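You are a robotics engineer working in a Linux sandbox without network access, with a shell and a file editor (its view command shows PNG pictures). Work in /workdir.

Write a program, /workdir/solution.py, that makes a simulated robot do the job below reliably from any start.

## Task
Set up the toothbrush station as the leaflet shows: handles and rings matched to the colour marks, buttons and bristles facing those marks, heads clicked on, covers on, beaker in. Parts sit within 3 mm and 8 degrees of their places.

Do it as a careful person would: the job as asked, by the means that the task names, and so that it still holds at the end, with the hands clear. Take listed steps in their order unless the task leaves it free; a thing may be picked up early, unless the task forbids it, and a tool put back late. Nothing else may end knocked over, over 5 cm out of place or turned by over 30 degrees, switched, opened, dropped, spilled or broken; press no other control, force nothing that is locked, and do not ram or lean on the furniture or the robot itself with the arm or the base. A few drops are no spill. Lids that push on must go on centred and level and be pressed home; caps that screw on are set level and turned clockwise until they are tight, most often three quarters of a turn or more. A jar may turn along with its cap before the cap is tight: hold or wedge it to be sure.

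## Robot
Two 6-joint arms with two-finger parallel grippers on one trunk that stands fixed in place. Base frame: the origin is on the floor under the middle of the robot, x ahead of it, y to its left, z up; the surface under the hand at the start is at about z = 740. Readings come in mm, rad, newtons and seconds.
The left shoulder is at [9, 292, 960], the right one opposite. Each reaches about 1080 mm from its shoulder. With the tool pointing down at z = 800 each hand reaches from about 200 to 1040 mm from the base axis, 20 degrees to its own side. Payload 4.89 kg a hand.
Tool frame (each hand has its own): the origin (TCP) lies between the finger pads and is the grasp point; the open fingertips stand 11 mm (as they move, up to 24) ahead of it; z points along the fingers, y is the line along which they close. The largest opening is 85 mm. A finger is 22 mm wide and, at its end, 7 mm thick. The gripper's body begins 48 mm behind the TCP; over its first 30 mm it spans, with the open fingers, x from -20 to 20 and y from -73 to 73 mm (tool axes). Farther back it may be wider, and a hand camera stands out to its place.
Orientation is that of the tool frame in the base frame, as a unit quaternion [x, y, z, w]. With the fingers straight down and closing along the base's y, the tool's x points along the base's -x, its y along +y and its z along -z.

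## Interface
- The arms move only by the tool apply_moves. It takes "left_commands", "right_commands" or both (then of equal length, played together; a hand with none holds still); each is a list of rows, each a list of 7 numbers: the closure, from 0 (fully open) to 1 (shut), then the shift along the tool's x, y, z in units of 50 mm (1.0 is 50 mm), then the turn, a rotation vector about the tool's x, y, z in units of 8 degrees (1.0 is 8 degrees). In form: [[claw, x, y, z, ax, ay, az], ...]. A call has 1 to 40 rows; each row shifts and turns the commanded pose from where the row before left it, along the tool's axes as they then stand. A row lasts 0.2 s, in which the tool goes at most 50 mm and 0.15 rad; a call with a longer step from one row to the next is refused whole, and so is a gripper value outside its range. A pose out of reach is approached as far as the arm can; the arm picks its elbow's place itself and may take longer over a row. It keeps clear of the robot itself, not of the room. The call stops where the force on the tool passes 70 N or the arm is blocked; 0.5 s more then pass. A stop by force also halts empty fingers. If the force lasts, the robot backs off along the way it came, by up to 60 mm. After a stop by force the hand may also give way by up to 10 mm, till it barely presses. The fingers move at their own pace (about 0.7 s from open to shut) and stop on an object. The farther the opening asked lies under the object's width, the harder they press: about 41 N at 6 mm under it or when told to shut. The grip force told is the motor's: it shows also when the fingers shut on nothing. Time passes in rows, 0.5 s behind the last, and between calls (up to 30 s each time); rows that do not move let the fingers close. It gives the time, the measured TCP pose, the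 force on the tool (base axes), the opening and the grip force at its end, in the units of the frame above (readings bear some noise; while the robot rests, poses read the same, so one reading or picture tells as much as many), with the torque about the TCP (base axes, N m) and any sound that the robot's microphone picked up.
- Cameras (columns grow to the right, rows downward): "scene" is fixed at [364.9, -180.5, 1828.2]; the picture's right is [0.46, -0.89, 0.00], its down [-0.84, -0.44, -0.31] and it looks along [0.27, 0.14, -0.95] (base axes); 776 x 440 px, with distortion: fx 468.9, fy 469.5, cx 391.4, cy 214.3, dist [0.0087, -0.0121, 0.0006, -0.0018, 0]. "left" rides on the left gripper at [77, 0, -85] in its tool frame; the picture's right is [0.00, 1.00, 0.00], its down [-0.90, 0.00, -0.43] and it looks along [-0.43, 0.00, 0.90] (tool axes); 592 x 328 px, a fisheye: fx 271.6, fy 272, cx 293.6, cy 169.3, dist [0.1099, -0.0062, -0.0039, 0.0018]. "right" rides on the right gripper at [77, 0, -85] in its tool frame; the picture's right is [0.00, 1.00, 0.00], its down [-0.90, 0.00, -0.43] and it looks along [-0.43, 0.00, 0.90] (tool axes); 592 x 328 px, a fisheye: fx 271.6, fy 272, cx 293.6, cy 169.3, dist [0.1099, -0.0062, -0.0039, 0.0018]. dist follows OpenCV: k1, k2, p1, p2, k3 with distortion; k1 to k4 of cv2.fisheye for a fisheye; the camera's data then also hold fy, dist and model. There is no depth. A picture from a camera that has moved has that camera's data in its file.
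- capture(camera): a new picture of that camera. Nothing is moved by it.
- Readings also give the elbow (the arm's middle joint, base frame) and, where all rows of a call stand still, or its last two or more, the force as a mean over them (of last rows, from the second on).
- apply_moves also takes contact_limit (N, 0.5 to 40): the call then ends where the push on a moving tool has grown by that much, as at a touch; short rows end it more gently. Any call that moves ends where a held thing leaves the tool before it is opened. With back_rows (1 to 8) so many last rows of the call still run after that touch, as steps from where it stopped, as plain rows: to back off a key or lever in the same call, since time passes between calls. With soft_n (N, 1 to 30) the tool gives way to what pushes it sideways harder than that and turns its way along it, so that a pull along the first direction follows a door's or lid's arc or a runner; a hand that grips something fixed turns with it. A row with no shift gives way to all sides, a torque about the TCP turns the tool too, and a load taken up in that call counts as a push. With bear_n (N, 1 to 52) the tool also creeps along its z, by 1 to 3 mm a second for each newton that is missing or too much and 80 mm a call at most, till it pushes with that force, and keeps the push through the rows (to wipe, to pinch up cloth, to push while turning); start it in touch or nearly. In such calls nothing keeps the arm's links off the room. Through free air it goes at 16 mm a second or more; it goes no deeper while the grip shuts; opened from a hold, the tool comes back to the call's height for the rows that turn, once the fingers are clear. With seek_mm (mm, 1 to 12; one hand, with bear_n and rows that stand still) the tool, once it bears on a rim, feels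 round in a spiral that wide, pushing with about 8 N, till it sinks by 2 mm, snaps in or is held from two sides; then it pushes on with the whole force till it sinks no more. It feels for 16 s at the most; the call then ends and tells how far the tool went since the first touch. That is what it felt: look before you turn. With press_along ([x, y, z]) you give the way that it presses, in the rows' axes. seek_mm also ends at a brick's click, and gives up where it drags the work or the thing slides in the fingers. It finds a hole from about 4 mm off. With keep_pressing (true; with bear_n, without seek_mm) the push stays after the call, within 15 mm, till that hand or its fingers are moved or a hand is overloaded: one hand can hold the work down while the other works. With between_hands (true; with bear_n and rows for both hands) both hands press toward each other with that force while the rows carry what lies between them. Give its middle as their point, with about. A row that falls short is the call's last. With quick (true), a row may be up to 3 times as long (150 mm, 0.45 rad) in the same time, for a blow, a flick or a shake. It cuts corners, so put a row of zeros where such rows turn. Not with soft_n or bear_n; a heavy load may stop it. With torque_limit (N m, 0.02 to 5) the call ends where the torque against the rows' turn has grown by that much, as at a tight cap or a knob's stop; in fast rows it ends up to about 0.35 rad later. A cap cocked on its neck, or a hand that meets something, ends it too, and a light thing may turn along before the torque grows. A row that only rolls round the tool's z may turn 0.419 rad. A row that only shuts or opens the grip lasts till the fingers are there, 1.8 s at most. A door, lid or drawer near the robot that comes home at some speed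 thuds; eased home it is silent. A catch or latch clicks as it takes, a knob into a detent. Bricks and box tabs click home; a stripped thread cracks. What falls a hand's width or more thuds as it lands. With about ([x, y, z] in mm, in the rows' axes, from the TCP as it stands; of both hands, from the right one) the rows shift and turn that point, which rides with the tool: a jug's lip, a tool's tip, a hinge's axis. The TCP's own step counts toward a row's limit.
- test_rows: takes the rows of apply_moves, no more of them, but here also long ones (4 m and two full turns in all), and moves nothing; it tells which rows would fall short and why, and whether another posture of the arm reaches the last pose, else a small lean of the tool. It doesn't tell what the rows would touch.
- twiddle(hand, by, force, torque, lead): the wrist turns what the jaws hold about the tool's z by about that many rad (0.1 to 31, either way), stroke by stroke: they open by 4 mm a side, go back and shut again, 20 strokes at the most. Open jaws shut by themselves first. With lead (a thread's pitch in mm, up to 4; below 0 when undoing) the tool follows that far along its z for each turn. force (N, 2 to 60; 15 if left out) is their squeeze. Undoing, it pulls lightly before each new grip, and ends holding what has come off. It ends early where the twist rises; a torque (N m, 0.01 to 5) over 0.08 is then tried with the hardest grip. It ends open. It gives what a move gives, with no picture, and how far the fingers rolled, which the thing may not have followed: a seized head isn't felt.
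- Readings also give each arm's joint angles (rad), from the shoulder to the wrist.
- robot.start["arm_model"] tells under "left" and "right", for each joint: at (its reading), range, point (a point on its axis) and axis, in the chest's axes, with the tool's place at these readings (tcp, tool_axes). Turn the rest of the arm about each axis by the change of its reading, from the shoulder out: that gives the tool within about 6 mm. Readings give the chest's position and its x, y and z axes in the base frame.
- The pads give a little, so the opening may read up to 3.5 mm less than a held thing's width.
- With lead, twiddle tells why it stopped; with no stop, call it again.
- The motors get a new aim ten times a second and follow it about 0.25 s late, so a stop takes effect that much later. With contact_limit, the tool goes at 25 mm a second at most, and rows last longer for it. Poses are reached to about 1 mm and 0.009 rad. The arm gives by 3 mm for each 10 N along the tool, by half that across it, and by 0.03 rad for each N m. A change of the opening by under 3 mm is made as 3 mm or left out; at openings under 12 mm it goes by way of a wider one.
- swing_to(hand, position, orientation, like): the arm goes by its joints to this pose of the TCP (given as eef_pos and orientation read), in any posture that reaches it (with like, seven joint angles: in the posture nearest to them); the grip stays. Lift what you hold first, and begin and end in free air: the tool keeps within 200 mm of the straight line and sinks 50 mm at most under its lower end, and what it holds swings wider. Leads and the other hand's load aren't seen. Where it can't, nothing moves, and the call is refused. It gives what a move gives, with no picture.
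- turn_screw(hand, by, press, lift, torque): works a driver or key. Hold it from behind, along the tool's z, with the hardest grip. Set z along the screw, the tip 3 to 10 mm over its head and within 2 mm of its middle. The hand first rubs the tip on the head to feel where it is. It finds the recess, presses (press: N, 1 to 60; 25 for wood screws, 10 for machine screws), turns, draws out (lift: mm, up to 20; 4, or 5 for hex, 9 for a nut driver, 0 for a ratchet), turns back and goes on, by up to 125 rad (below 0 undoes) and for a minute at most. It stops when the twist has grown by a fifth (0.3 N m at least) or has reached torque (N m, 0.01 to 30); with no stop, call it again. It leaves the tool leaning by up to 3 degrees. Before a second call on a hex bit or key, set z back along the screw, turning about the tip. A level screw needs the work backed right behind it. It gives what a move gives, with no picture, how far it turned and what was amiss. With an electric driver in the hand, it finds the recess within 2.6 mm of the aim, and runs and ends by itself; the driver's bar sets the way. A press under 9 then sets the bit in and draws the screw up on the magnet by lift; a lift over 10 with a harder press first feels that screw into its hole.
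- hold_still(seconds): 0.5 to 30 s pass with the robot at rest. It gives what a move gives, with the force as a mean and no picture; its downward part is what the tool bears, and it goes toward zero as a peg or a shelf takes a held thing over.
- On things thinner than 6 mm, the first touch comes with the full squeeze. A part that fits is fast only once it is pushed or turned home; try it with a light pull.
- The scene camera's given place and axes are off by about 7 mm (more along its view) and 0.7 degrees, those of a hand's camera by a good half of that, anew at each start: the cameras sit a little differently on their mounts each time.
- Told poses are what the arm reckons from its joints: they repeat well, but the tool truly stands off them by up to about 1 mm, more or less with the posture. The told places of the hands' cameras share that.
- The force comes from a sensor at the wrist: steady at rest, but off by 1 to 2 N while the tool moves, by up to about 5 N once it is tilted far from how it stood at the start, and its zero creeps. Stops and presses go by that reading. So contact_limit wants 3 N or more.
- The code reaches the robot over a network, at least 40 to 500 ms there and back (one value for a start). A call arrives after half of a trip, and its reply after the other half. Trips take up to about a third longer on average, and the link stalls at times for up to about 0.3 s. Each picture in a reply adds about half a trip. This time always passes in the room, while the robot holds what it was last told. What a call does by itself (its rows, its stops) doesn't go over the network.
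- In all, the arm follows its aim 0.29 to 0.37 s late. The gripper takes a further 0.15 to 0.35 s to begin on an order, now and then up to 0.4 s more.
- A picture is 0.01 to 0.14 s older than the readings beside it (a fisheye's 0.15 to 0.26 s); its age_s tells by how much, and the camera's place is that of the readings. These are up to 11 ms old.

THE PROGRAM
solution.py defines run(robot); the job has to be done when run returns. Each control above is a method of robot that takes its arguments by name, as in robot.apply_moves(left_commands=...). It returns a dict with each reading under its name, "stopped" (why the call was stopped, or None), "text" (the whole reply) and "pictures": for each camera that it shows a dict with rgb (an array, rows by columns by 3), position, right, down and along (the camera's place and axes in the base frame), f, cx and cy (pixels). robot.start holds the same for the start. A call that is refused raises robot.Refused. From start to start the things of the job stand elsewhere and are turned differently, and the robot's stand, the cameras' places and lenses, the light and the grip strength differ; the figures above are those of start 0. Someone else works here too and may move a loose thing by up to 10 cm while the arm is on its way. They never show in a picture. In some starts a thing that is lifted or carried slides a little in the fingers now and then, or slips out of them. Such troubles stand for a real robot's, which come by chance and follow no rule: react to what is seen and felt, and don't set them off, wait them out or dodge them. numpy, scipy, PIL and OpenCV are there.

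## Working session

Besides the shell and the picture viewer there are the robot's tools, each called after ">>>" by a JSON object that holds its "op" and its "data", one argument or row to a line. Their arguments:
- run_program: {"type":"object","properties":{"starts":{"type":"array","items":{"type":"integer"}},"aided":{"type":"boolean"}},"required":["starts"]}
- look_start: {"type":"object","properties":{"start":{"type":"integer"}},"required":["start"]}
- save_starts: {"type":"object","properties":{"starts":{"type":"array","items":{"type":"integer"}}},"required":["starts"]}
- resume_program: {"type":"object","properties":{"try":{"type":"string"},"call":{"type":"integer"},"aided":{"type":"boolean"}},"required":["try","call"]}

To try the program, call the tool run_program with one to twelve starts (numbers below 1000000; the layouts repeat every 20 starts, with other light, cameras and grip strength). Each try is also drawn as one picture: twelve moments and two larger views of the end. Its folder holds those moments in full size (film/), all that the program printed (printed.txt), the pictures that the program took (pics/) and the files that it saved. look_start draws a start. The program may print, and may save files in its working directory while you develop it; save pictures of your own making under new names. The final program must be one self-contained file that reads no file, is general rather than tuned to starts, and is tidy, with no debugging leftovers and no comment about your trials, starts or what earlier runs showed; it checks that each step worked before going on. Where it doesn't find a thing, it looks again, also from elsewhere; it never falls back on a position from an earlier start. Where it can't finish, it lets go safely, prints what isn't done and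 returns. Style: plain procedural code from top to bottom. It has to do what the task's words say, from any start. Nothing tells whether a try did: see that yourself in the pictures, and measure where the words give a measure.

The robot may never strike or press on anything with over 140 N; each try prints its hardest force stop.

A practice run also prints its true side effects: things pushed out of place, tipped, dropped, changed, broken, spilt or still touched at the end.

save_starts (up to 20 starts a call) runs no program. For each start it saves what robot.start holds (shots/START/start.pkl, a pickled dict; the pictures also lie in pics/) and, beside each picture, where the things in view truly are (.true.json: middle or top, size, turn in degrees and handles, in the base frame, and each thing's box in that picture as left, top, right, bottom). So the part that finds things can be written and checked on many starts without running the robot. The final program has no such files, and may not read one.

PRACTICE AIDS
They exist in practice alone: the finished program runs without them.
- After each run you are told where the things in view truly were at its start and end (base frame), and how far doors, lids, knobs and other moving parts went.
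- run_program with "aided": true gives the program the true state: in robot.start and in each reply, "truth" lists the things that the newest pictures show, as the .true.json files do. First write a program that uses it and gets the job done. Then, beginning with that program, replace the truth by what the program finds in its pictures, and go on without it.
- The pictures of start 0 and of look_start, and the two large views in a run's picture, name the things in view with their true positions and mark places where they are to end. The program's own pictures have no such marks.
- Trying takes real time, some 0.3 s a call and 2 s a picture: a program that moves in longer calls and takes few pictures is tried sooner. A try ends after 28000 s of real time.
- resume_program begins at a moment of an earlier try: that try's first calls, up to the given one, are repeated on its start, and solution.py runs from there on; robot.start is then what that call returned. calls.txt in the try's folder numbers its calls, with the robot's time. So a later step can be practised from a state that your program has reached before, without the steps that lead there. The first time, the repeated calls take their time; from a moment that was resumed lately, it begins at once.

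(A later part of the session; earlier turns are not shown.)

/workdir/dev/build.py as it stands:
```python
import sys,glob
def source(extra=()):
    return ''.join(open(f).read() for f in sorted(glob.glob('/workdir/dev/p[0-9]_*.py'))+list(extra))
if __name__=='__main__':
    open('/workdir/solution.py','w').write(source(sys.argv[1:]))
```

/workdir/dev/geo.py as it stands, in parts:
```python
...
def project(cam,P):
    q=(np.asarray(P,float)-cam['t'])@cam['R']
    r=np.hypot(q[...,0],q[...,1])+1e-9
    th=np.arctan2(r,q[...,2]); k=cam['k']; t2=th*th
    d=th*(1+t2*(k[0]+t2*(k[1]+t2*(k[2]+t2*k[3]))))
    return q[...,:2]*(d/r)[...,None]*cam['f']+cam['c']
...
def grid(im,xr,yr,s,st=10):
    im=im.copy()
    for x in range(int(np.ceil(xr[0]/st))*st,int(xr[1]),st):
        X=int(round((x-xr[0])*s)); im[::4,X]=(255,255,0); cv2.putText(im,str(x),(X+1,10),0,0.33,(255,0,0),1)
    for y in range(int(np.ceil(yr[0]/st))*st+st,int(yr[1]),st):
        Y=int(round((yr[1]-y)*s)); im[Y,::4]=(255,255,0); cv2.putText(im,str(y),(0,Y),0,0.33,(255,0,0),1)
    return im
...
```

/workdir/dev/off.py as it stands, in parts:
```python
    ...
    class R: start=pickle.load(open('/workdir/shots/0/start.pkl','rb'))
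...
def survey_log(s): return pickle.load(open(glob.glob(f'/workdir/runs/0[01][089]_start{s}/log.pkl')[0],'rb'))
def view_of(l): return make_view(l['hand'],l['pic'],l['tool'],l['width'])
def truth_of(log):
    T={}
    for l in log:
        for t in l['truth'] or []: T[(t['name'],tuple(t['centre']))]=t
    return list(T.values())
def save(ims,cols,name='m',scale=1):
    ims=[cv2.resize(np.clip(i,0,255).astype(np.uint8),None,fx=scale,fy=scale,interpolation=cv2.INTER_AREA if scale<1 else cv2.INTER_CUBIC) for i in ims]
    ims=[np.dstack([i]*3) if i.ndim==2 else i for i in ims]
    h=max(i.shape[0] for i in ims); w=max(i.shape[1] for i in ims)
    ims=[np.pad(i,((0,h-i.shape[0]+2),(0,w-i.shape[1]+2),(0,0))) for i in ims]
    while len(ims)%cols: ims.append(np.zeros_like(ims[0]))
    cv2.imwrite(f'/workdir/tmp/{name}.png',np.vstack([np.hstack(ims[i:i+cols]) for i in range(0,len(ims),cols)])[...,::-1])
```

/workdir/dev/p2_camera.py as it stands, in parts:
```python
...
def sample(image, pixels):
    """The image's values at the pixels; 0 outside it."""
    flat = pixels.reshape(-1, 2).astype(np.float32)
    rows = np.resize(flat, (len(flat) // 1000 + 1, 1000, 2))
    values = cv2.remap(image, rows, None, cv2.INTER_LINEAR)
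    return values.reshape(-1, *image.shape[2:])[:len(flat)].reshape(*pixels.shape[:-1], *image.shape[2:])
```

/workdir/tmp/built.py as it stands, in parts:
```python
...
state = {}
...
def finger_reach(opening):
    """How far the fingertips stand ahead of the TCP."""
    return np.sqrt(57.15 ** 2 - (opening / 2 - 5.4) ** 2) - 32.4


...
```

View /workdir/tmp/m.png

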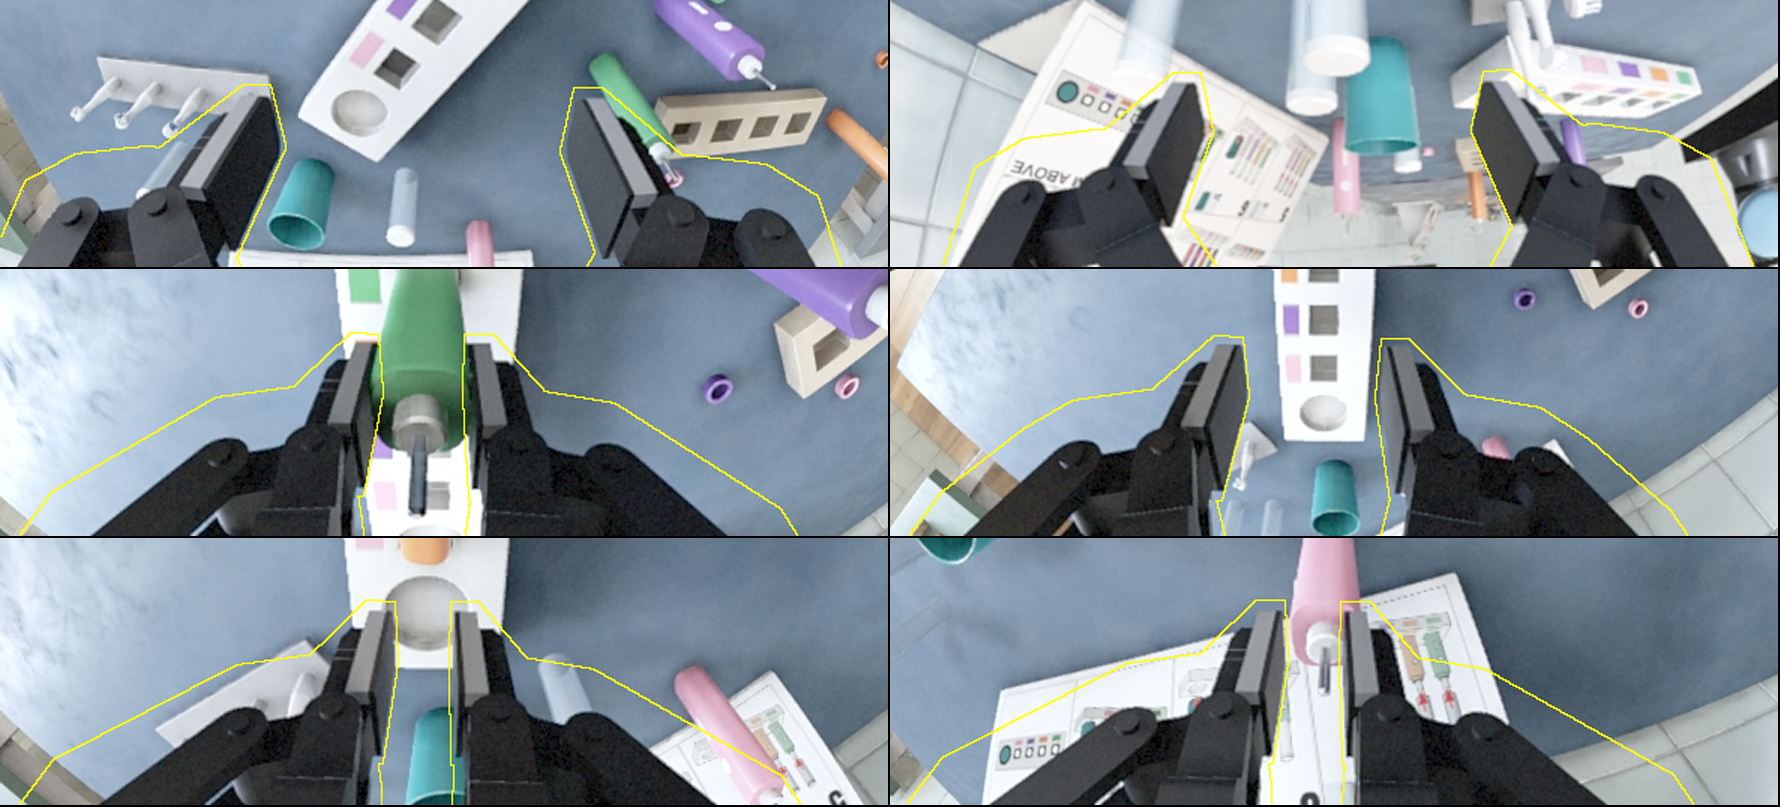

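```bash
cd /workdir; cat > tmp/a.py <<'E'
exec(open('/workdir/dev/off.py').read())
from geo import grid
state['mount']=pickle.load(open('dev/cal_start0.pkl','rb'))
L6=pickle.load(open('runs/006_start0/log.pkl','rb')); L7=pickle.load(open('runs/007_start0/log.pkl','rb'))
ims=[]
for l in (L6[0],L6[-3],L7[4]):
  for s in (-1,1):
    v=view_of(l); p,R=v['tool']
    xs=np.arange(-22,22,1/6); zs=np.arange(32,-45,-1/6)
    Pt=np.stack(np.broadcast_arrays(xs[None],s*v['opening']/2,zs[:,None]),-1)
    im=sample(v['rgb'],project(v,p+Pt@R.T)); ims.append(grid((255*(im/255)**.5).astype(np.uint8),(-22,22),(-45,32),6))
    print(v['opening'],finger_reach(v['opening']))
save(ims,6)
E
python3 tmp/a.py
```

```text
85.1 11.02810150121693
85.1 11.02810150121693
85.1 11.02810150121693
85.1 11.02810150121693
42.2 22.551182880807943
42.2 22.551182880807943
```

View /workdir/tmp/m.png

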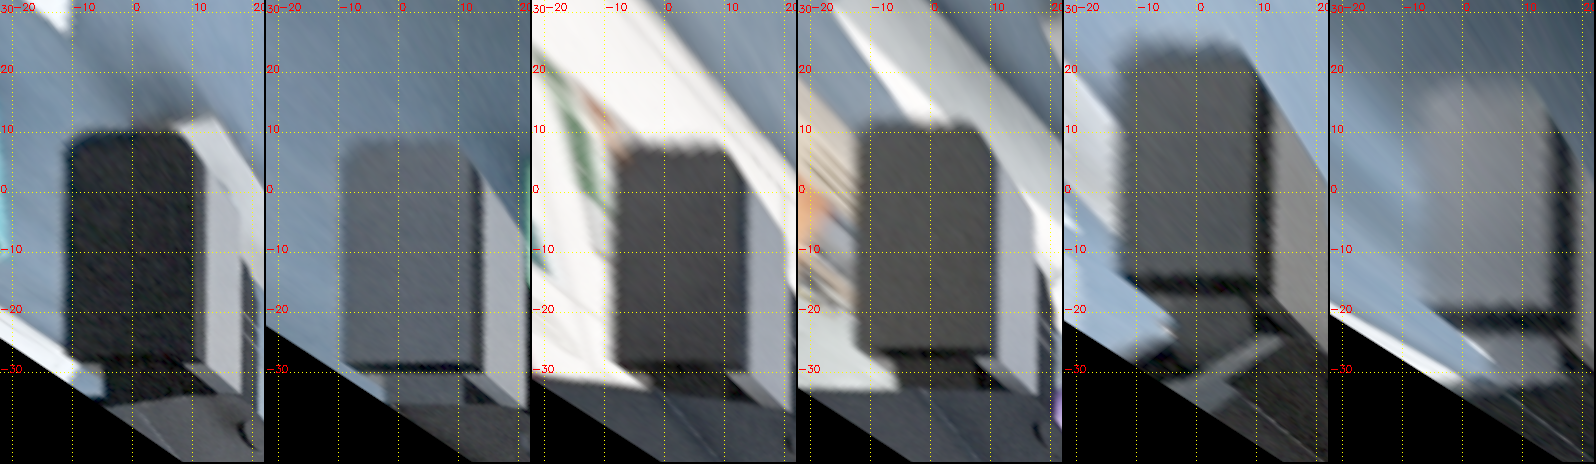

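```bash
cd /workdir && ls -la . dev tmp | head -100 && cat dev/p1_motion.py
```

```text
.:
total 44
drwxr-xr-x  8 agent agent 4096 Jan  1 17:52 .
drwxr-xr-x 22 root  root  4096 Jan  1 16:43 ..
drwxr-xr-x  2 agent agent 4096 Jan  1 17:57 dev
drwxr-xr-x  2 agent agent 4096 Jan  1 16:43 pics
drwxr-xr-x 28 agent agent 4096 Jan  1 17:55 runs
drwxr-xr-x 22 agent agent 4096 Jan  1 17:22 shots
-rw-r--r--  1 agent agent 7666 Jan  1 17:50 solution.py
drwxr-xr-x  3 agent agent 4096 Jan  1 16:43 start0
drwxr-xr-x  2 agent agent 4096 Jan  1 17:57 tmp

dev:
total 52
drwxr-xr-x 2 agent agent 4096 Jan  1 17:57 .
drwxr-xr-x 8 agent agent 4096 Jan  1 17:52 ..
-rw-r--r-- 1 agent agent  230 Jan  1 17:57 build.py
-rw-r--r-- 1 agent agent  293 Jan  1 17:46 cal_start0.pkl
-rw-r--r-- 1 agent agent 1003 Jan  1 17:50 dbg0.py
-rw-r--r-- 1 agent agent 2806 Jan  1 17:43 geo.py
-rw-r--r-- 1 agent agent 1598 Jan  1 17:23 lib0.py
-rw-r--r-- 1 agent agent 3433 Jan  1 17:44 lib1.py
-rw-r--r-- 1 agent agent  838 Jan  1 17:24 mont.py
-rw-r--r-- 1 agent agent 1293 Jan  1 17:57 off.py
-rw-r--r-- 1 agent agent 5646 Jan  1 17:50 p1_motion.py
-rw-r--r-- 1 agent agent 2935 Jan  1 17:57 p2_camera.py

tmp:
total 19288
drwxr-xr-x 2 agent agent    4096 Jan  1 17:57 .
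drwxr-xr-x 8 agent agent    4096 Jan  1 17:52 ..
-rw-r--r-- 1 agent agent     634 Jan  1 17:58 a.py
-rw-r--r-- 1 agent agent    8581 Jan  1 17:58 built.py
-rw-r--r-- 1 agent agent    2507 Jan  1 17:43 cal.py
-rw-r--r-- 1 agent agent     293 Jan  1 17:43 cal0.pkl
-rw-r--r-- 1 agent agent  792939 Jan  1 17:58 m.png
-rw-r--r-- 1 agent agent 1741788 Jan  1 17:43 m2.png
-rw-r--r-- 1 agent agent 4236848 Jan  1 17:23 ov0.png
-rw-r--r-- 1 agent agent 4320772 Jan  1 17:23 ov1.png
-rw-r--r-- 1 agent agent 4304675 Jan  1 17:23 ov2.png
-rw-r--r-- 1 agent agent 4302722 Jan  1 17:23 ov3.png
-rw-r--r-- 1 agent agent     926 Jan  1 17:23 overview.py
-rw-r--r-- 1 agent agent     748 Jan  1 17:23 truths.py
import cv2
import numpy as np
from scipy import ndimage
from scipy.spatial.transform import Rotation

TABLE = 740.0
UP = np.array([0.0, 0.0, 1.0])
FINGERS_DOWN = np.diag([-1.0, 1.0, -1.0])
SIDE = {"left": 1, "right": -1}
CAMERA_AT = np.array([77.0, 0.0, -85.0])
CAMERA_LOOKS = np.array([-0.43, 0.0, 0.903])

state = {}


# ---------------------------------------------------------------- geometry

def unit(v):
    return v / (np.linalg.norm(v, axis=-1, keepdims=True) + 1e-12)


def wrap(degrees):
    return (degrees + 180) % 360 - 180


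def turn(rotation_vector):
    """The matrix of a rotation vector in degrees."""
    return Rotation.from_rotvec(rotation_vector, degrees=True).as_matrix()


def turn_of(matrix):
    return Rotation.from_matrix(matrix).as_rotvec(degrees=True)


def yaw_of(matrix):
    return np.degrees(np.arctan2(-matrix[0, 1], matrix[1, 1]))


def tilt_of(matrix):
    return np.degrees(np.arccos(min(1.0, abs(matrix[2, 2]))))


def pointing_down(yaw, pitch=0.0):
    """Tool axes: the camera looks along the heading yaw, the fingers lean that way by pitch."""
    return turn([0, 0, yaw]) @ turn([0, -pitch, 0]) @ FINGERS_DOWN


def at_height(place, z):
    return np.array([place[0], place[1], z], float)


# ---------------------------------------------------------------- the arms

def tool_pose(hand):
    reading = state["reading"]
    return np.array(reading[hand + "_eef_pos"], float), Rotation.from_quat(reading[hand + "_orientation"]).as_matrix()


def posture(hand, place, axes):
    """For a tool pose: the arm's heading, its stretch (817 mm at most) and its wrist roll (175 degrees at most)."""
    wrist = place - 242 * axes[:, 2] - state["shoulder"][hand]
    heading = np.arctan2(wrist[1], wrist[0]) + SIDE[hand] * np.arcsin(min(1.0, 133.3 / np.hypot(*wrist[:2])))
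    across = np.array([-np.sin(heading), np.cos(heading), 0.0])
    link = unit(np.cross(axes[:, 2], across))
    bend = wrist - 99.7 * link
    stretch = np.linalg.norm(bend - across * (bend @ across))
    return np.degrees(heading), stretch, np.degrees(np.arctan2(link @ -axes[:, 1], link @ -axes[:, 0]))


def in_reach(hand, place, axes, longest=808, roll=166):
    _, stretch, wrist_roll = posture(hand, place, axes)
    return stretch <= longest and abs(wrist_roll) <= roll


def leaned(hand, place, axes):
    """The tool axes, leaned outward as far as it takes to reach the place."""
    for _ in range(120):
        heading, stretch, _ = posture(hand, place, axes)
        if stretch <= 810:
            break
        axes = turn(turn([0, 0, heading]) @ [0, -0.3, 0]) @ axes
    return axes


def lean_and_yaw(hand, place, axes):
    """Splits the tool axes into a lean and a yaw that is unwound as the wrist is."""
    back = -axes[:, 2]
    lean = unit(np.cross(UP, back)) * np.degrees(np.arccos(np.clip(back[2], -1, 1)))
    heading, _, roll = posture(hand, place, axes)
    return lean, heading + roll + wrap(yaw_of(turn(-lean) @ axes) - heading - roll)


def path(hand, start, goals, step):
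    """Poses from the start through the goals, one for each row."""
    poses = []
    for goal in goals:
        (lean0, yaw0), (lean1, yaw1) = lean_and_yaw(hand, *start), lean_and_yaw(hand, *goal)
        swing = np.hypot(np.linalg.norm(lean1 - lean0), yaw1 - yaw0)
        count = int(max(1, np.ceil(np.linalg.norm(goal[0] - start[0]) / step), np.ceil(swing / 7.5)))
        for share in np.arange(1, count + 1) / count:
            place = start[0] + share * (goal[0] - start[0])
            axes = turn(lean0 + share * (lean1 - lean0)) @ pointing_down(yaw0 + share * (yaw1 - yaw0))
            poses.append((place, leaned(hand, place, axes)))
        start = goal
    return poses


def closure(hand):
    return float(np.clip(1 - state["opening"][hand] / 85, 0, 1))


def play(robot, hand, rows, **options):
    """Plays the rows; returns why they were stopped, if they were."""
    for first in range(0, len(rows), 40):
        state["reading"] = robot.apply_moves(**{hand + "_commands": rows[first:first + 40]}, **options)
        if state["reading"]["stopped"]:
            break
    return state["reading"]["stopped"]


def move(robot, hand, *goals, step=45.0, rest=3, **options):
    """Moves the tool through the goals (place, axes) and lets it come to rest."""
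    place, axes = tool_pose(hand)
    rows = []
    for next_place, next_axes in path(hand, (place, axes), goals, step):
        swing = turn_of(axes.T @ next_axes)
        count = int(np.linalg.norm(swing) // 8.4) + 1
        for _ in range(count):
            rows.append([closure(hand), *(axes.T @ (next_place - place) / 50 / count).tolist(), *(swing / 8 / count).tolist()])
            axes = axes @ turn(swing / count)
        place = next_place
    return play(robot, hand, rows + [[closure(hand), 0, 0, 0, 0, 0, 0]] * rest, **options)


def set_fingers(robot, hand, opening):
    state["opening"][hand] = opening
    play(robot, hand, [[closure(hand), 0, 0, 0, 0, 0, 0]])
    return state["reading"][hand + "_gripper_width"]


def finger_reach(opening):
    """How far the fingertips stand ahead of the TCP."""
    return np.sqrt(57.15 ** 2 - (opening / 2 - 5.4) ** 2) - 32.4


def viewing_pose(target, distance, yaw, pitch=0.0):
    axes = pointing_down(yaw, pitch)
    return target - axes @ (CAMERA_AT + distance * CAMERA_LOOKS), axes


def start_up(robot):
    chest = np.array(robot.start["chest position"])
    state.update(reading=robot.start, opening={hand: 85.0 for hand in SIDE},
                 shoulder={hand: chest + robot.start["arm_model"][hand]["point"][0] for hand in SIDE},
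                 mount={hand: np.zeros(6) for hand in SIDE})
```

```bash
cd /workdir && cat dev/p2_camera.py dev/build.py dev/off.py dev/dbg0.py dev/geo.py; cat tmp/cal.py
```

```text
# ---------------------------------------------------------------- pictures

def look(robot, hand):
    """A view: a picture of the hand's camera with all that is needed to measure in it."""
    picture = robot.capture(camera=hand)["pictures"][hand]
    return make_view(hand, picture, tool_pose(hand), state["reading"][hand + "_gripper_width"])


def make_view(hand, picture, tool, opening):
    told_axes = Rotation.from_matrix(np.array([picture["right"], picture["down"], picture["along"]]).T).as_matrix()
    view = {"hand": hand, "tool": tool, "opening": opening, "rgb": picture["rgb"].astype(np.float32),
            "told": (np.array(picture["position"], float), told_axes), "dist": np.array(picture["dist"], float),
            "focal": np.array([picture["f"], picture["fy"]]), "middle": np.array([picture["cx"], picture["cy"]])}
    return mounted(view)


def shifted(view, mount):
    """The view with its camera shifted (mm) and turned (degrees) from where it is told to be."""
    place, axes = view["told"]
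    return dict(view, place=place + axes @ mount[:3], axes=axes @ turn(mount[3:]))


def mounted(view):
    """The view with the measured mount of its camera, and with a mask of what the fingers leave free."""
    view = shifted(view, state["mount"][view["hand"]])
    free = np.ones(view["rgb"].shape[:2], np.uint8)
    place, axes = view["tool"]
    for points in finger_blocks(view["opening"]):
        cv2.fillConvexPoly(free, cv2.convexHull(project(view, place + points @ axes.T).round().astype(np.int32)), 0)
    return dict(view, free=cv2.erode(free, np.ones((3, 3), np.uint8)).astype(np.float32))


def finger_blocks(opening):
    """The corners of convex blocks that make up both fingers, in the tool frame."""
    y, z = opening / 2, finger_reach(opening)
    blocks = [(11, [(y, z), (y + 7.5, z), (y + 12, z - 14), (y + 22, z - 40), (y, z - 40)]),
              (19.5, [(y + 1, z - 42), (y + 5, z - 37), (y + 12, z - 37), (y + 28, z - 42), (y + 34, z - 52),
                      (62, -48), (62, -75), (6, -75)])]
    return [np.array([(x, side * b, c) for x in (-half, half) for b, c in corners]) for half, corners in blocks for side in (-1, 1)]


def project(view, points):
    """Pixels of points in the base frame, through the fisheye."""
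    q = (points - view["place"]) @ view["axes"]
    radius = np.hypot(q[..., 0], q[..., 1]) + 1e-9
    angle = np.arctan2(radius, q[..., 2])
    bent = angle * np.polyval([*view["dist"][::-1], 1], angle ** 2)
    return q[..., :2] * (bent / radius)[..., None] * view["focal"] + view["middle"]


def sample(image, pixels):
    """The image's values at the pixels; 0 outside it."""
    flat = pixels.reshape(-1, 2).astype(np.float32)
    rows = np.resize(flat, (len(flat) // 1000 + 1, 1000, 2))
    values = cv2.remap(image, rows, None, cv2.INTER_LINEAR)
    return values.reshape(-1, *image.shape[2:])[:len(flat)].reshape(*pixels.shape[:-1], *image.shape[2:])
import sys,glob
def source(extra=()):
    return ''.join(open(f).read() for f in sorted(glob.glob('/workdir/dev/p[0-9]_*.py'))+list(extra))
if __name__=='__main__':
    open('/workdir/solution.py','w').write(source(sys.argv[1:]))
# offline helpers
import sys,glob,pickle,json,time
sys.path.insert(0,'/workdir/dev')
import build
exec(compile(build.source(),'/workdir/tmp/built.py','exec')); open('/workdir/tmp/built.py','w').write(build.source())
np.set_printoptions(precision=2,suppress=True,linewidth=200)
def reset():
    class R: start=pickle.load(open('/workdir/shots/0/start.pkl','rb'))
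    start_up(R)
reset()
def survey_log(s): return pickle.load(open(glob.glob(f'/workdir/runs/0[01][089]_start{s}/log.pkl')[0],'rb'))
def view_of(l): return make_view(l['hand'],l['pic'],l['tool'],l['width'])
def truth_of(log):
    T={}
    for l in log:
        for t in l['truth'] or []: T[(t['name'],tuple(t['centre']))]=t
    return list(T.values())
def save(ims,cols,name='m',scale=1):
    ims=[cv2.resize(np.clip(i,0,255).astype(np.uint8),None,fx=scale,fy=scale,interpolation=cv2.INTER_AREA if scale<1 else cv2.INTER_CUBIC) for i in ims]
    ims=[np.dstack([i]*3) if i.ndim==2 else i for i in ims]
    h=max(i.shape[0] for i in ims); w=max(i.shape[1] for i in ims)
    ims=[np.pad(i,((0,h-i.shape[0]+2),(0,w-i.shape[1]+2),(0,0))) for i in ims]
    while len(ims)%cols: ims.append(np.zeros_like(ims[0]))
    cv2.imwrite(f'/workdir/tmp/{name}.png',np.vstack([np.hstack(ims[i:i+cols]) for i in range(0,len(ims),cols)])[...,::-1])
import pickle, time
LOG=[]; OUT=[]
def shot(robot,h,tag=''):
    c=robot.capture(camera=h)
    LOG.append(dict(hand=h,tag=tag,tool=tool_pose(h),pic=c['pictures'][h],truth=c.get('truth'),width=state['reading'][h+'_gripper_width']))
    return c
def save_log(): pickle.dump(LOG,open('log.pkl','wb'))
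def P(*a):
    OUT.append(' '.join(str(np.round(x,2)) if isinstance(x,(np.ndarray,float)) else str(x) for x in a)); open('out.txt','w').write('\n'.join(OUT)+'\n')
def st(tag,h):
    r=state['reading']; P(tag,'p',tool_pose(h)[0],'F',r[h+'_ft_force'],'w',r[h+'_gripper_width'],r[h+'_gripper_force'],'stop:',r['stopped'],{k:v for k,v in r.items() if not k.startswith(('left','right','chest','truth','text','pictures','clock','stopped'))})
def tr(c,name,near=None):
    L=[t for t in c['truth'] if name in t['name']]
    if near is not None: L=sorted(L,key=lambda t:np.linalg.norm(np.array(t['centre'][:2])-near[:2]))[:1]
    for t in L: P('   truth',t['name'],t['centre'],t['yaw'],t['tilt'],t['foot_top_z'])
import numpy as np, cv2, pickle
from scipy.spatial.transform import Rotation as Rot
def cam_of(p):
    R=np.array([p['right'],p['down'],p['along']],float).T
    u,_,vt=np.linalg.svd(R); R=u@vt
    return dict(t=np.array(p['position'],float),R=R,f=np.array([p['f'],p['fy']]),c=np.array([p['cx'],p['cy']]),k=np.array(p['dist']),rgb=p['rgb'])
def project(cam,P):
    q=(np.asarray(P,float)-cam['t'])@cam['R']
    r=np.hypot(q[...,0],q[...,1])+1e-9
    th=np.arctan2(r,q[...,2]); k=cam['k']; t2=th*th
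    d=th*(1+t2*(k[0]+t2*(k[1]+t2*(k[2]+t2*k[3]))))
    return q[...,:2]*(d/r)[...,None]*cam['f']+cam['c']
def rays(cam,uv):
    m=(np.asarray(uv,float)-cam['c'])/cam['f']; d=np.linalg.norm(m,axis=-1)+1e-12; k=cam['k']; th=d.copy()
    for _ in range(8):
        t2=th*th
        th=th-(th*(1+t2*(k[0]+t2*(k[1]+t2*(k[2]+t2*k[3]))))-d)/(1+t2*(3*k[0]+t2*(5*k[1]+t2*(7*k[2]+t2*9*k[3]))))
    q=np.concatenate([m*(np.sin(th)/d)[...,None],np.cos(th)[...,None]],-1)
    return q@cam['R'].T
def rect(cam,o,ex,ey,xr,yr,s):
    xs=np.arange(xr[0],xr[1],1/s); ys=np.arange(yr[1],yr[0],-1/s)
    P=np.array(o,float)+xs[None,:,None]*np.array(ex)+ys[:,None,None]*np.array(ey)
    uv=project(cam,P).astype(np.float32)
    return cv2.remap(cam['rgb'],uv[...,0],uv[...,1],cv2.INTER_CUBIC)
def grid(im,xr,yr,s,st=10):
    im=im.copy()
    for x in range(int(np.ceil(xr[0]/st))*st,int(xr[1]),st):
        X=int(round((x-xr[0])*s)); im[::4,X]=(255,255,0); cv2.putText(im,str(x),(X+1,10),0,0.33,(255,0,0),1)
    for y in range(int(np.ceil(yr[0]/st))*st+st,int(yr[1]),st):
        Y=int(round((yr[1]-y)*s)); im[Y,::4]=(255,255,0); cv2.putText(im,str(y),(0,Y),0,0.33,(255,0,0),1)
    return im
from scipy.optimize import least_squares
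def rz(a): return Rot.from_euler('z',a,degrees=True).as_matrix()
def corr(cam,c):
    d=dict(cam); d['t']=cam['t']+cam['R']@c[:3]; d['R']=cam['R']@Rot.from_rotvec(c[3:6],degrees=True).as_matrix()
    if len(c)>6: d['f']=cam['f']*(1+c[6]/100); 
    if len(c)>7: d['c']=cam['c']+c[7:9]
    return d
FEAT=dict(green=(-.5,1,-.5),orange=(1,0,-1),purple=(.5,-1,.5),pink=(1,-1,0),white=(.6,.4,0),dark=(-.3,-.4,-.3),teal=(-1,1,0))
def edges(cam,uv,n,feat,reach,gamma=1):
    s=np.arange(-reach-2,reach+2.01,0.5)
    q=(uv[:,None]+n[:,None]*s[None,:,None]).astype(np.float32)
    img=cam['rgb'].astype(np.float32)
    if gamma!=1: img=255*(img/255)**gamma
    pr=(cv2.remap(img,q[...,0],q[...,1],cv2.INTER_LINEAR,borderMode=cv2.BORDER_REPLICATE)*feat[:,None]).sum(-1)
    g=pr[:,:-2]-pr[:,2:]; sg=s[1:-1]
    k=np.argmax(g*np.exp(-.5*(sg/reach)**2),1); pk=g[np.arange(len(g)),k]
    w=np.clip(g-0.4*pk[:,None],0,None)*(np.abs(sg-sg[k][:,None])<=2.5)
    off=(w*sg).sum(1)/(w.sum(1)+1e-6)
    h,wd=cam['rgb'].shape[:2]
    ok=(pk>6)&(uv[:,0]>3)&(uv[:,0]<wd-4)&(uv[:,1]>3)&(uv[:,1]<h-4)
    return off,ok,pk
import sys; sys.path.insert(0,'dev')
from geo import *
np.set_printoptions(precision=2,suppress=True,linewidth=200)
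log=pickle.load(open('runs/006_start0/log.pkl','rb'))
def rectangle(cx,cy,a,b,feat,name):
    out=[]
    for k,(nx,ny) in enumerate([(1,0),(-1,0),(0,1),(0,-1)]):
        L=b if nx else a
        for u in np.arange(-L+2.5,L-2.4,2.5 if L<30 else 6):
            out.append(((cx+nx*a+(0 if nx else u),cy+ny*b+(u if nx else 0),0),(nx,ny,0),dict(green=(-1,0,0),orange=(0,-.3,-.7),purple=(-.2,-.8,0),pink=(0,-1,0)).get(feat,FEAT[feat]),name+'+-+-'[k]+'xxyy'[k]))
    return out
M=[]
for x,c in zip([-115,-60,-5,50],['green','orange','purple','pink']):
    M+=rectangle(x,-30.8,16.5,7.5,c,c); M+=rectangle(x,0,16.2,14.2,'dark','sock')
M+=rectangle(0,0,150,45,'white','out')
for a in np.radians(np.arange(0,360,10)): M.append(((110+26.3*np.cos(a),26.3*np.sin(a),0),(np.cos(a),np.sin(a),0),FEAT['dark'],'circ%d'%(((np.degrees(a)+45)%360)//90)))
P,N,F=[np.array([m[i] for m in M],float) for i in range(3)]; G=np.array([m[3] for m in M])
res={}
for h in ('left','right'):
  for gamma,ni in ((1,0),(1,3)):
    cams=[cam_of(l['pic']) for l in log if l['hand']==h and l['tag']=='base']
    x=np.r_[552,-123,774,-37,np.zeros(6+ni)]
    for reach in (10,8,5,3,3):
        obs=[]
        for c in cams:
            cc=corr(c,x[4:]); W=P@rz(x[3]).T+x[:3]; Wn=N@rz(x[3]).T
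            uv=project(cc,W); t=project(cc,W+np.cross([0,0,1],Wn)*.1)-uv; nn=project(cc,W+Wn*.1)-uv
            n=np.c_[t[:,1],-t[:,0]]; n/=np.linalg.norm(n,axis=1)[:,None]; n*=np.sign((n*nn).sum(1))[:,None]
            off,ok,pk=edges(cc,uv,n,F,reach,gamma)
            facing=((cc['t']-W)*Wn).sum(1)>0
            isout=np.char.startswith(G,'out'); hole=np.char.startswith(G,'sock')|np.char.startswith(G,'circ')
            ok&=~(isout&facing)&~(hole&~facing)
            obs.append((ok,uv+n*off[:,None],n,(nn*n).sum(1)*10,~hole))
        def f(x,al=False):
            W=P@rz(x[3]).T+x[:3]
            return np.concatenate([((project(corr(c,x[4:]),W)-q)*n).sum(1)[ok&(use|al)] for c,(ok,q,n,_,use) in zip(cams,obs)])
        r=least_squares(f,x,loss='cauchy',f_scale=reach/8); x=r.x
    print(h,gamma,x,'mad',np.median(np.abs(r.fun)).round(3))
    if gamma==1 and ni==0: res[h]=x[4:]
    if ni==0:
        e=-f(x,True)/np.concatenate([o[3][o[0]] for o in obs]); g=np.concatenate([G[o[0]] for o in obs])
        print('   ',' '.join(f'{k}:{np.median(e[g==k]):.2f}' for k in sorted(set(g))))
pickle.dump(res,open('tmp/cal0.pkl','wb'))
```

```bash
cd /workdir && cat solution.py | tail -50; cat > tmp/a.py <<'E'
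exec(open('/workdir/dev/off.py').read())
log=survey_log(3)
print([(l['hand'],l['tag']) for l in log])
save([l['pic']['rgb'] for l in log if l['tag']=='survey']+[l['pic']['rgb'] for l in log if l['tag']!='survey'][:4],3)
for t in truth_of(log): print(t)
E
python3 tmp/a.py
```

```text
    return np.sqrt(57.15 ** 2 - (opening / 2 - 5.4) ** 2) - 32.4


def viewing_pose(target, distance, yaw, pitch=0.0):
    axes = pointing_down(yaw, pitch)
    return target - axes @ (CAMERA_AT + distance * CAMERA_LOOKS), axes


def start_up(robot):
    chest = np.array(robot.start["chest position"])
    state.update(reading=robot.start, opening={hand: 85.0 for hand in SIDE},
                 shoulder={hand: chest + robot.start["arm_model"][hand]["point"][0] for hand in SIDE},
                 mount={hand: np.zeros(6) for hand in SIDE})
import pickle, time
LOG=[]; OUT=[]
def shot(robot,h,tag=''):
    c=robot.capture(camera=h)
    LOG.append(dict(hand=h,tag=tag,tool=tool_pose(h),pic=c['pictures'][h],truth=c.get('truth'),width=state['reading'][h+'_gripper_width']))
    return c
def save_log(): pickle.dump(LOG,open('log.pkl','wb'))
def P(*a):
    OUT.append(' '.join(str(np.round(x,2)) if isinstance(x,(np.ndarray,float)) else str(x) for x in a)); open('out.txt','w').write('\n'.join(OUT)+'\n')
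def st(tag,h):
    r=state['reading']; P(tag,'p',tool_pose(h)[0],'F',r[h+'_ft_force'],'w',r[h+'_gripper_width'],r[h+'_gripper_force'],'stop:',r['stopped'],{k:v for k,v in r.items() if not k.startswith(('left','right','chest','truth','text','pictures','clock','stopped'))})
def tr(c,name,near=None):
    L=[t for t in c['truth'] if name in t['name']]
    if near is not None: L=sorted(L,key=lambda t:np.linalg.norm(np.array(t['centre'][:2])-near[:2]))[:1]
    for t in L: P('   truth',t['name'],t['centre'],t['yaw'],t['tilt'],t['foot_top_z'])
def run(robot):
    start_up(robot)
    def park(h): move(robot,h,(np.array([480,520*SIDE[h],1080.]),pointing_down(0)),rest=0)
    park('left')
    T={}
    for h in ('right','left'):
        s=SIDE[h]
        for x,y in ((800,400),(780,130),(520,130),(520,420)):
            move(robot,h,(np.array([x,y*s+20,1065.]),pointing_down(0,-10))); st('survey',h)
            c=shot(robot,h,'survey')
            for t in c['truth']: T[t['name']]=t
        if h=='right': park(h)
    B=at_height(T['charging base']['centre'],774)
    for h in ('left','right'):
        az=posture(h,B,FINGERS_DOWN)[0]
        for yaw,pitch in ((-140,-10),(-70,15),(0,28),(70,15),(140,-10)):
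            p,R=viewing_pose(B,340,az+yaw,pitch)
            p,R=viewing_pose(B,340+max(0,1010-p[2])/-(R@CAMERA_LOOKS)[2],az+yaw,pitch)
            move(robot,h,(p,R)); st('cal',h); P(np.array(posture(h,*tool_pose(h))),np.degrees(state['reading'][h+'_joint angles']), tool_pose(h)[0]-p)
            shot(robot,h,'base')
        park(h)
    save_log()
[('right', 'survey'), ('right', 'survey'), ('right', 'survey'), ('right', 'survey'), ('left', 'survey'), ('left', 'survey'), ('left', 'survey'), ('left', 'survey'), ('left', 'base'), ('left', 'base'), ('left', 'base'), ('left', 'base'), ('left', 'base'), ('right', 'base'), ('right', 'base'), ('right', 'base'), ('right', 'base'), ('right', 'base')]
{'name': 'charging base', 'centre': [560.0, 65.0, 757.0], 'size': [300.0, 90.0, 34.0], 'yaw': -74.0, 'tilt': 0, 'foot_top_z': [740.0, 774.0]}
{'name': 'green brush handle', 'centre': [641.0, 312.0, 814.0], 'size': [31.0, 27.0, 149.0], 'yaw': -118.0, 'tilt': 0, 'foot_top_z': [740.0, 889.0]}
{'name': 'green ring', 'centre': [739.0, 17.0, 744.0], 'size': [22.0, 22.0, 9.0], 'yaw': 32.0, 'tilt': 0, 'foot_top_z': [740.0, 749.0]}
{'name': 'clear brush cover', 'centre': [513.0, -234.0, 782.0], 'size': [26.0, 26.0, 84.0], 'yaw': -99.0, 'tilt': 0, 'foot_top_z': [740.0, 824.0]}
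{'name': 'orange brush handle', 'centre': [830.0, 226.0, 814.0], 'size': [31.0, 27.0, 149.0], 'yaw': 113.0, 'tilt': 0, 'foot_top_z': [740.0, 889.0]}
{'name': 'orange ring', 'centre': [949.0, 319.0, 744.0], 'size': [22.0, 22.0, 9.0], 'yaw': 108.0, 'tilt': 0, 'foot_top_z': [740.0, 749.0]}
{'name': 'clear brush cover', 'centre': [762.0, -179.0, 782.0], 'size': [26.0, 26.0, 84.0], 'yaw': -59.0, 'tilt': 0, 'foot_top_z': [740.0, 824.0]}
{'name': 'purple brush handle', 'centre': [541.0, 261.0, 814.0], 'size': [31.0, 27.0, 149.0], 'yaw': 4.0, 'tilt': 0, 'foot_top_z': [740.0, 889.0]}
{'name': 'purple ring', 'centre': [704.0, 205.0, 744.0], 'size': [22.0, 22.0, 9.0], 'yaw': -9.0, 'tilt': 0, 'foot_top_z': [740.0, 749.0]}
{'name': 'clear brush cover', 'centre': [800.0, -348.0, 782.0], 'size': [26.0, 26.0, 84.0], 'yaw': 79.0, 'tilt': 0, 'foot_top_z': [740.0, 824.0]}
{'name': 'pink brush handle', 'centre': [804.0, 522.0, 814.0], 'size': [31.0, 27.0, 149.0], 'yaw': 105.0, 'tilt': 0, 'foot_top_z': [740.0, 889.0]}
{'name': 'pink ring', 'centre': [815.0, 405.0, 744.0], 'size': [22.0, 22.0, 9.0], 'yaw': 0.0, 'tilt': 0, 'foot_top_z': [740.0, 749.0]}
{'name': 'clear brush cover', 'centre': [812.0, -197.0, 782.0], 'size': [26.0, 26.0, 84.0], 'yaw': -7.0, 'tilt': 0, 'foot_top_z': [740.0, 824.0]}
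{'name': 'teal rinse beaker', 'centre': [773.0, -73.0, 781.0], 'size': [58.0, 57.0, 82.0], 'yaw': -60.0, 'tilt': 0, 'foot_top_z': [740.0, 822.0]}
{'name': 'brush head', 'centre': [664.0, -139.0, 783.0], 'size': [14.0, 15.0, 70.0], 'yaw': -62.0, 'tilt': 0, 'foot_top_z': [748.0, 818.0]}
{'name': 'brush head', 'centre': [666.0, -193.0, 783.0], 'size': [14.0, 15.0, 70.0], 'yaw': -127.0, 'tilt': 0, 'foot_top_z': [748.0, 818.0]}
```

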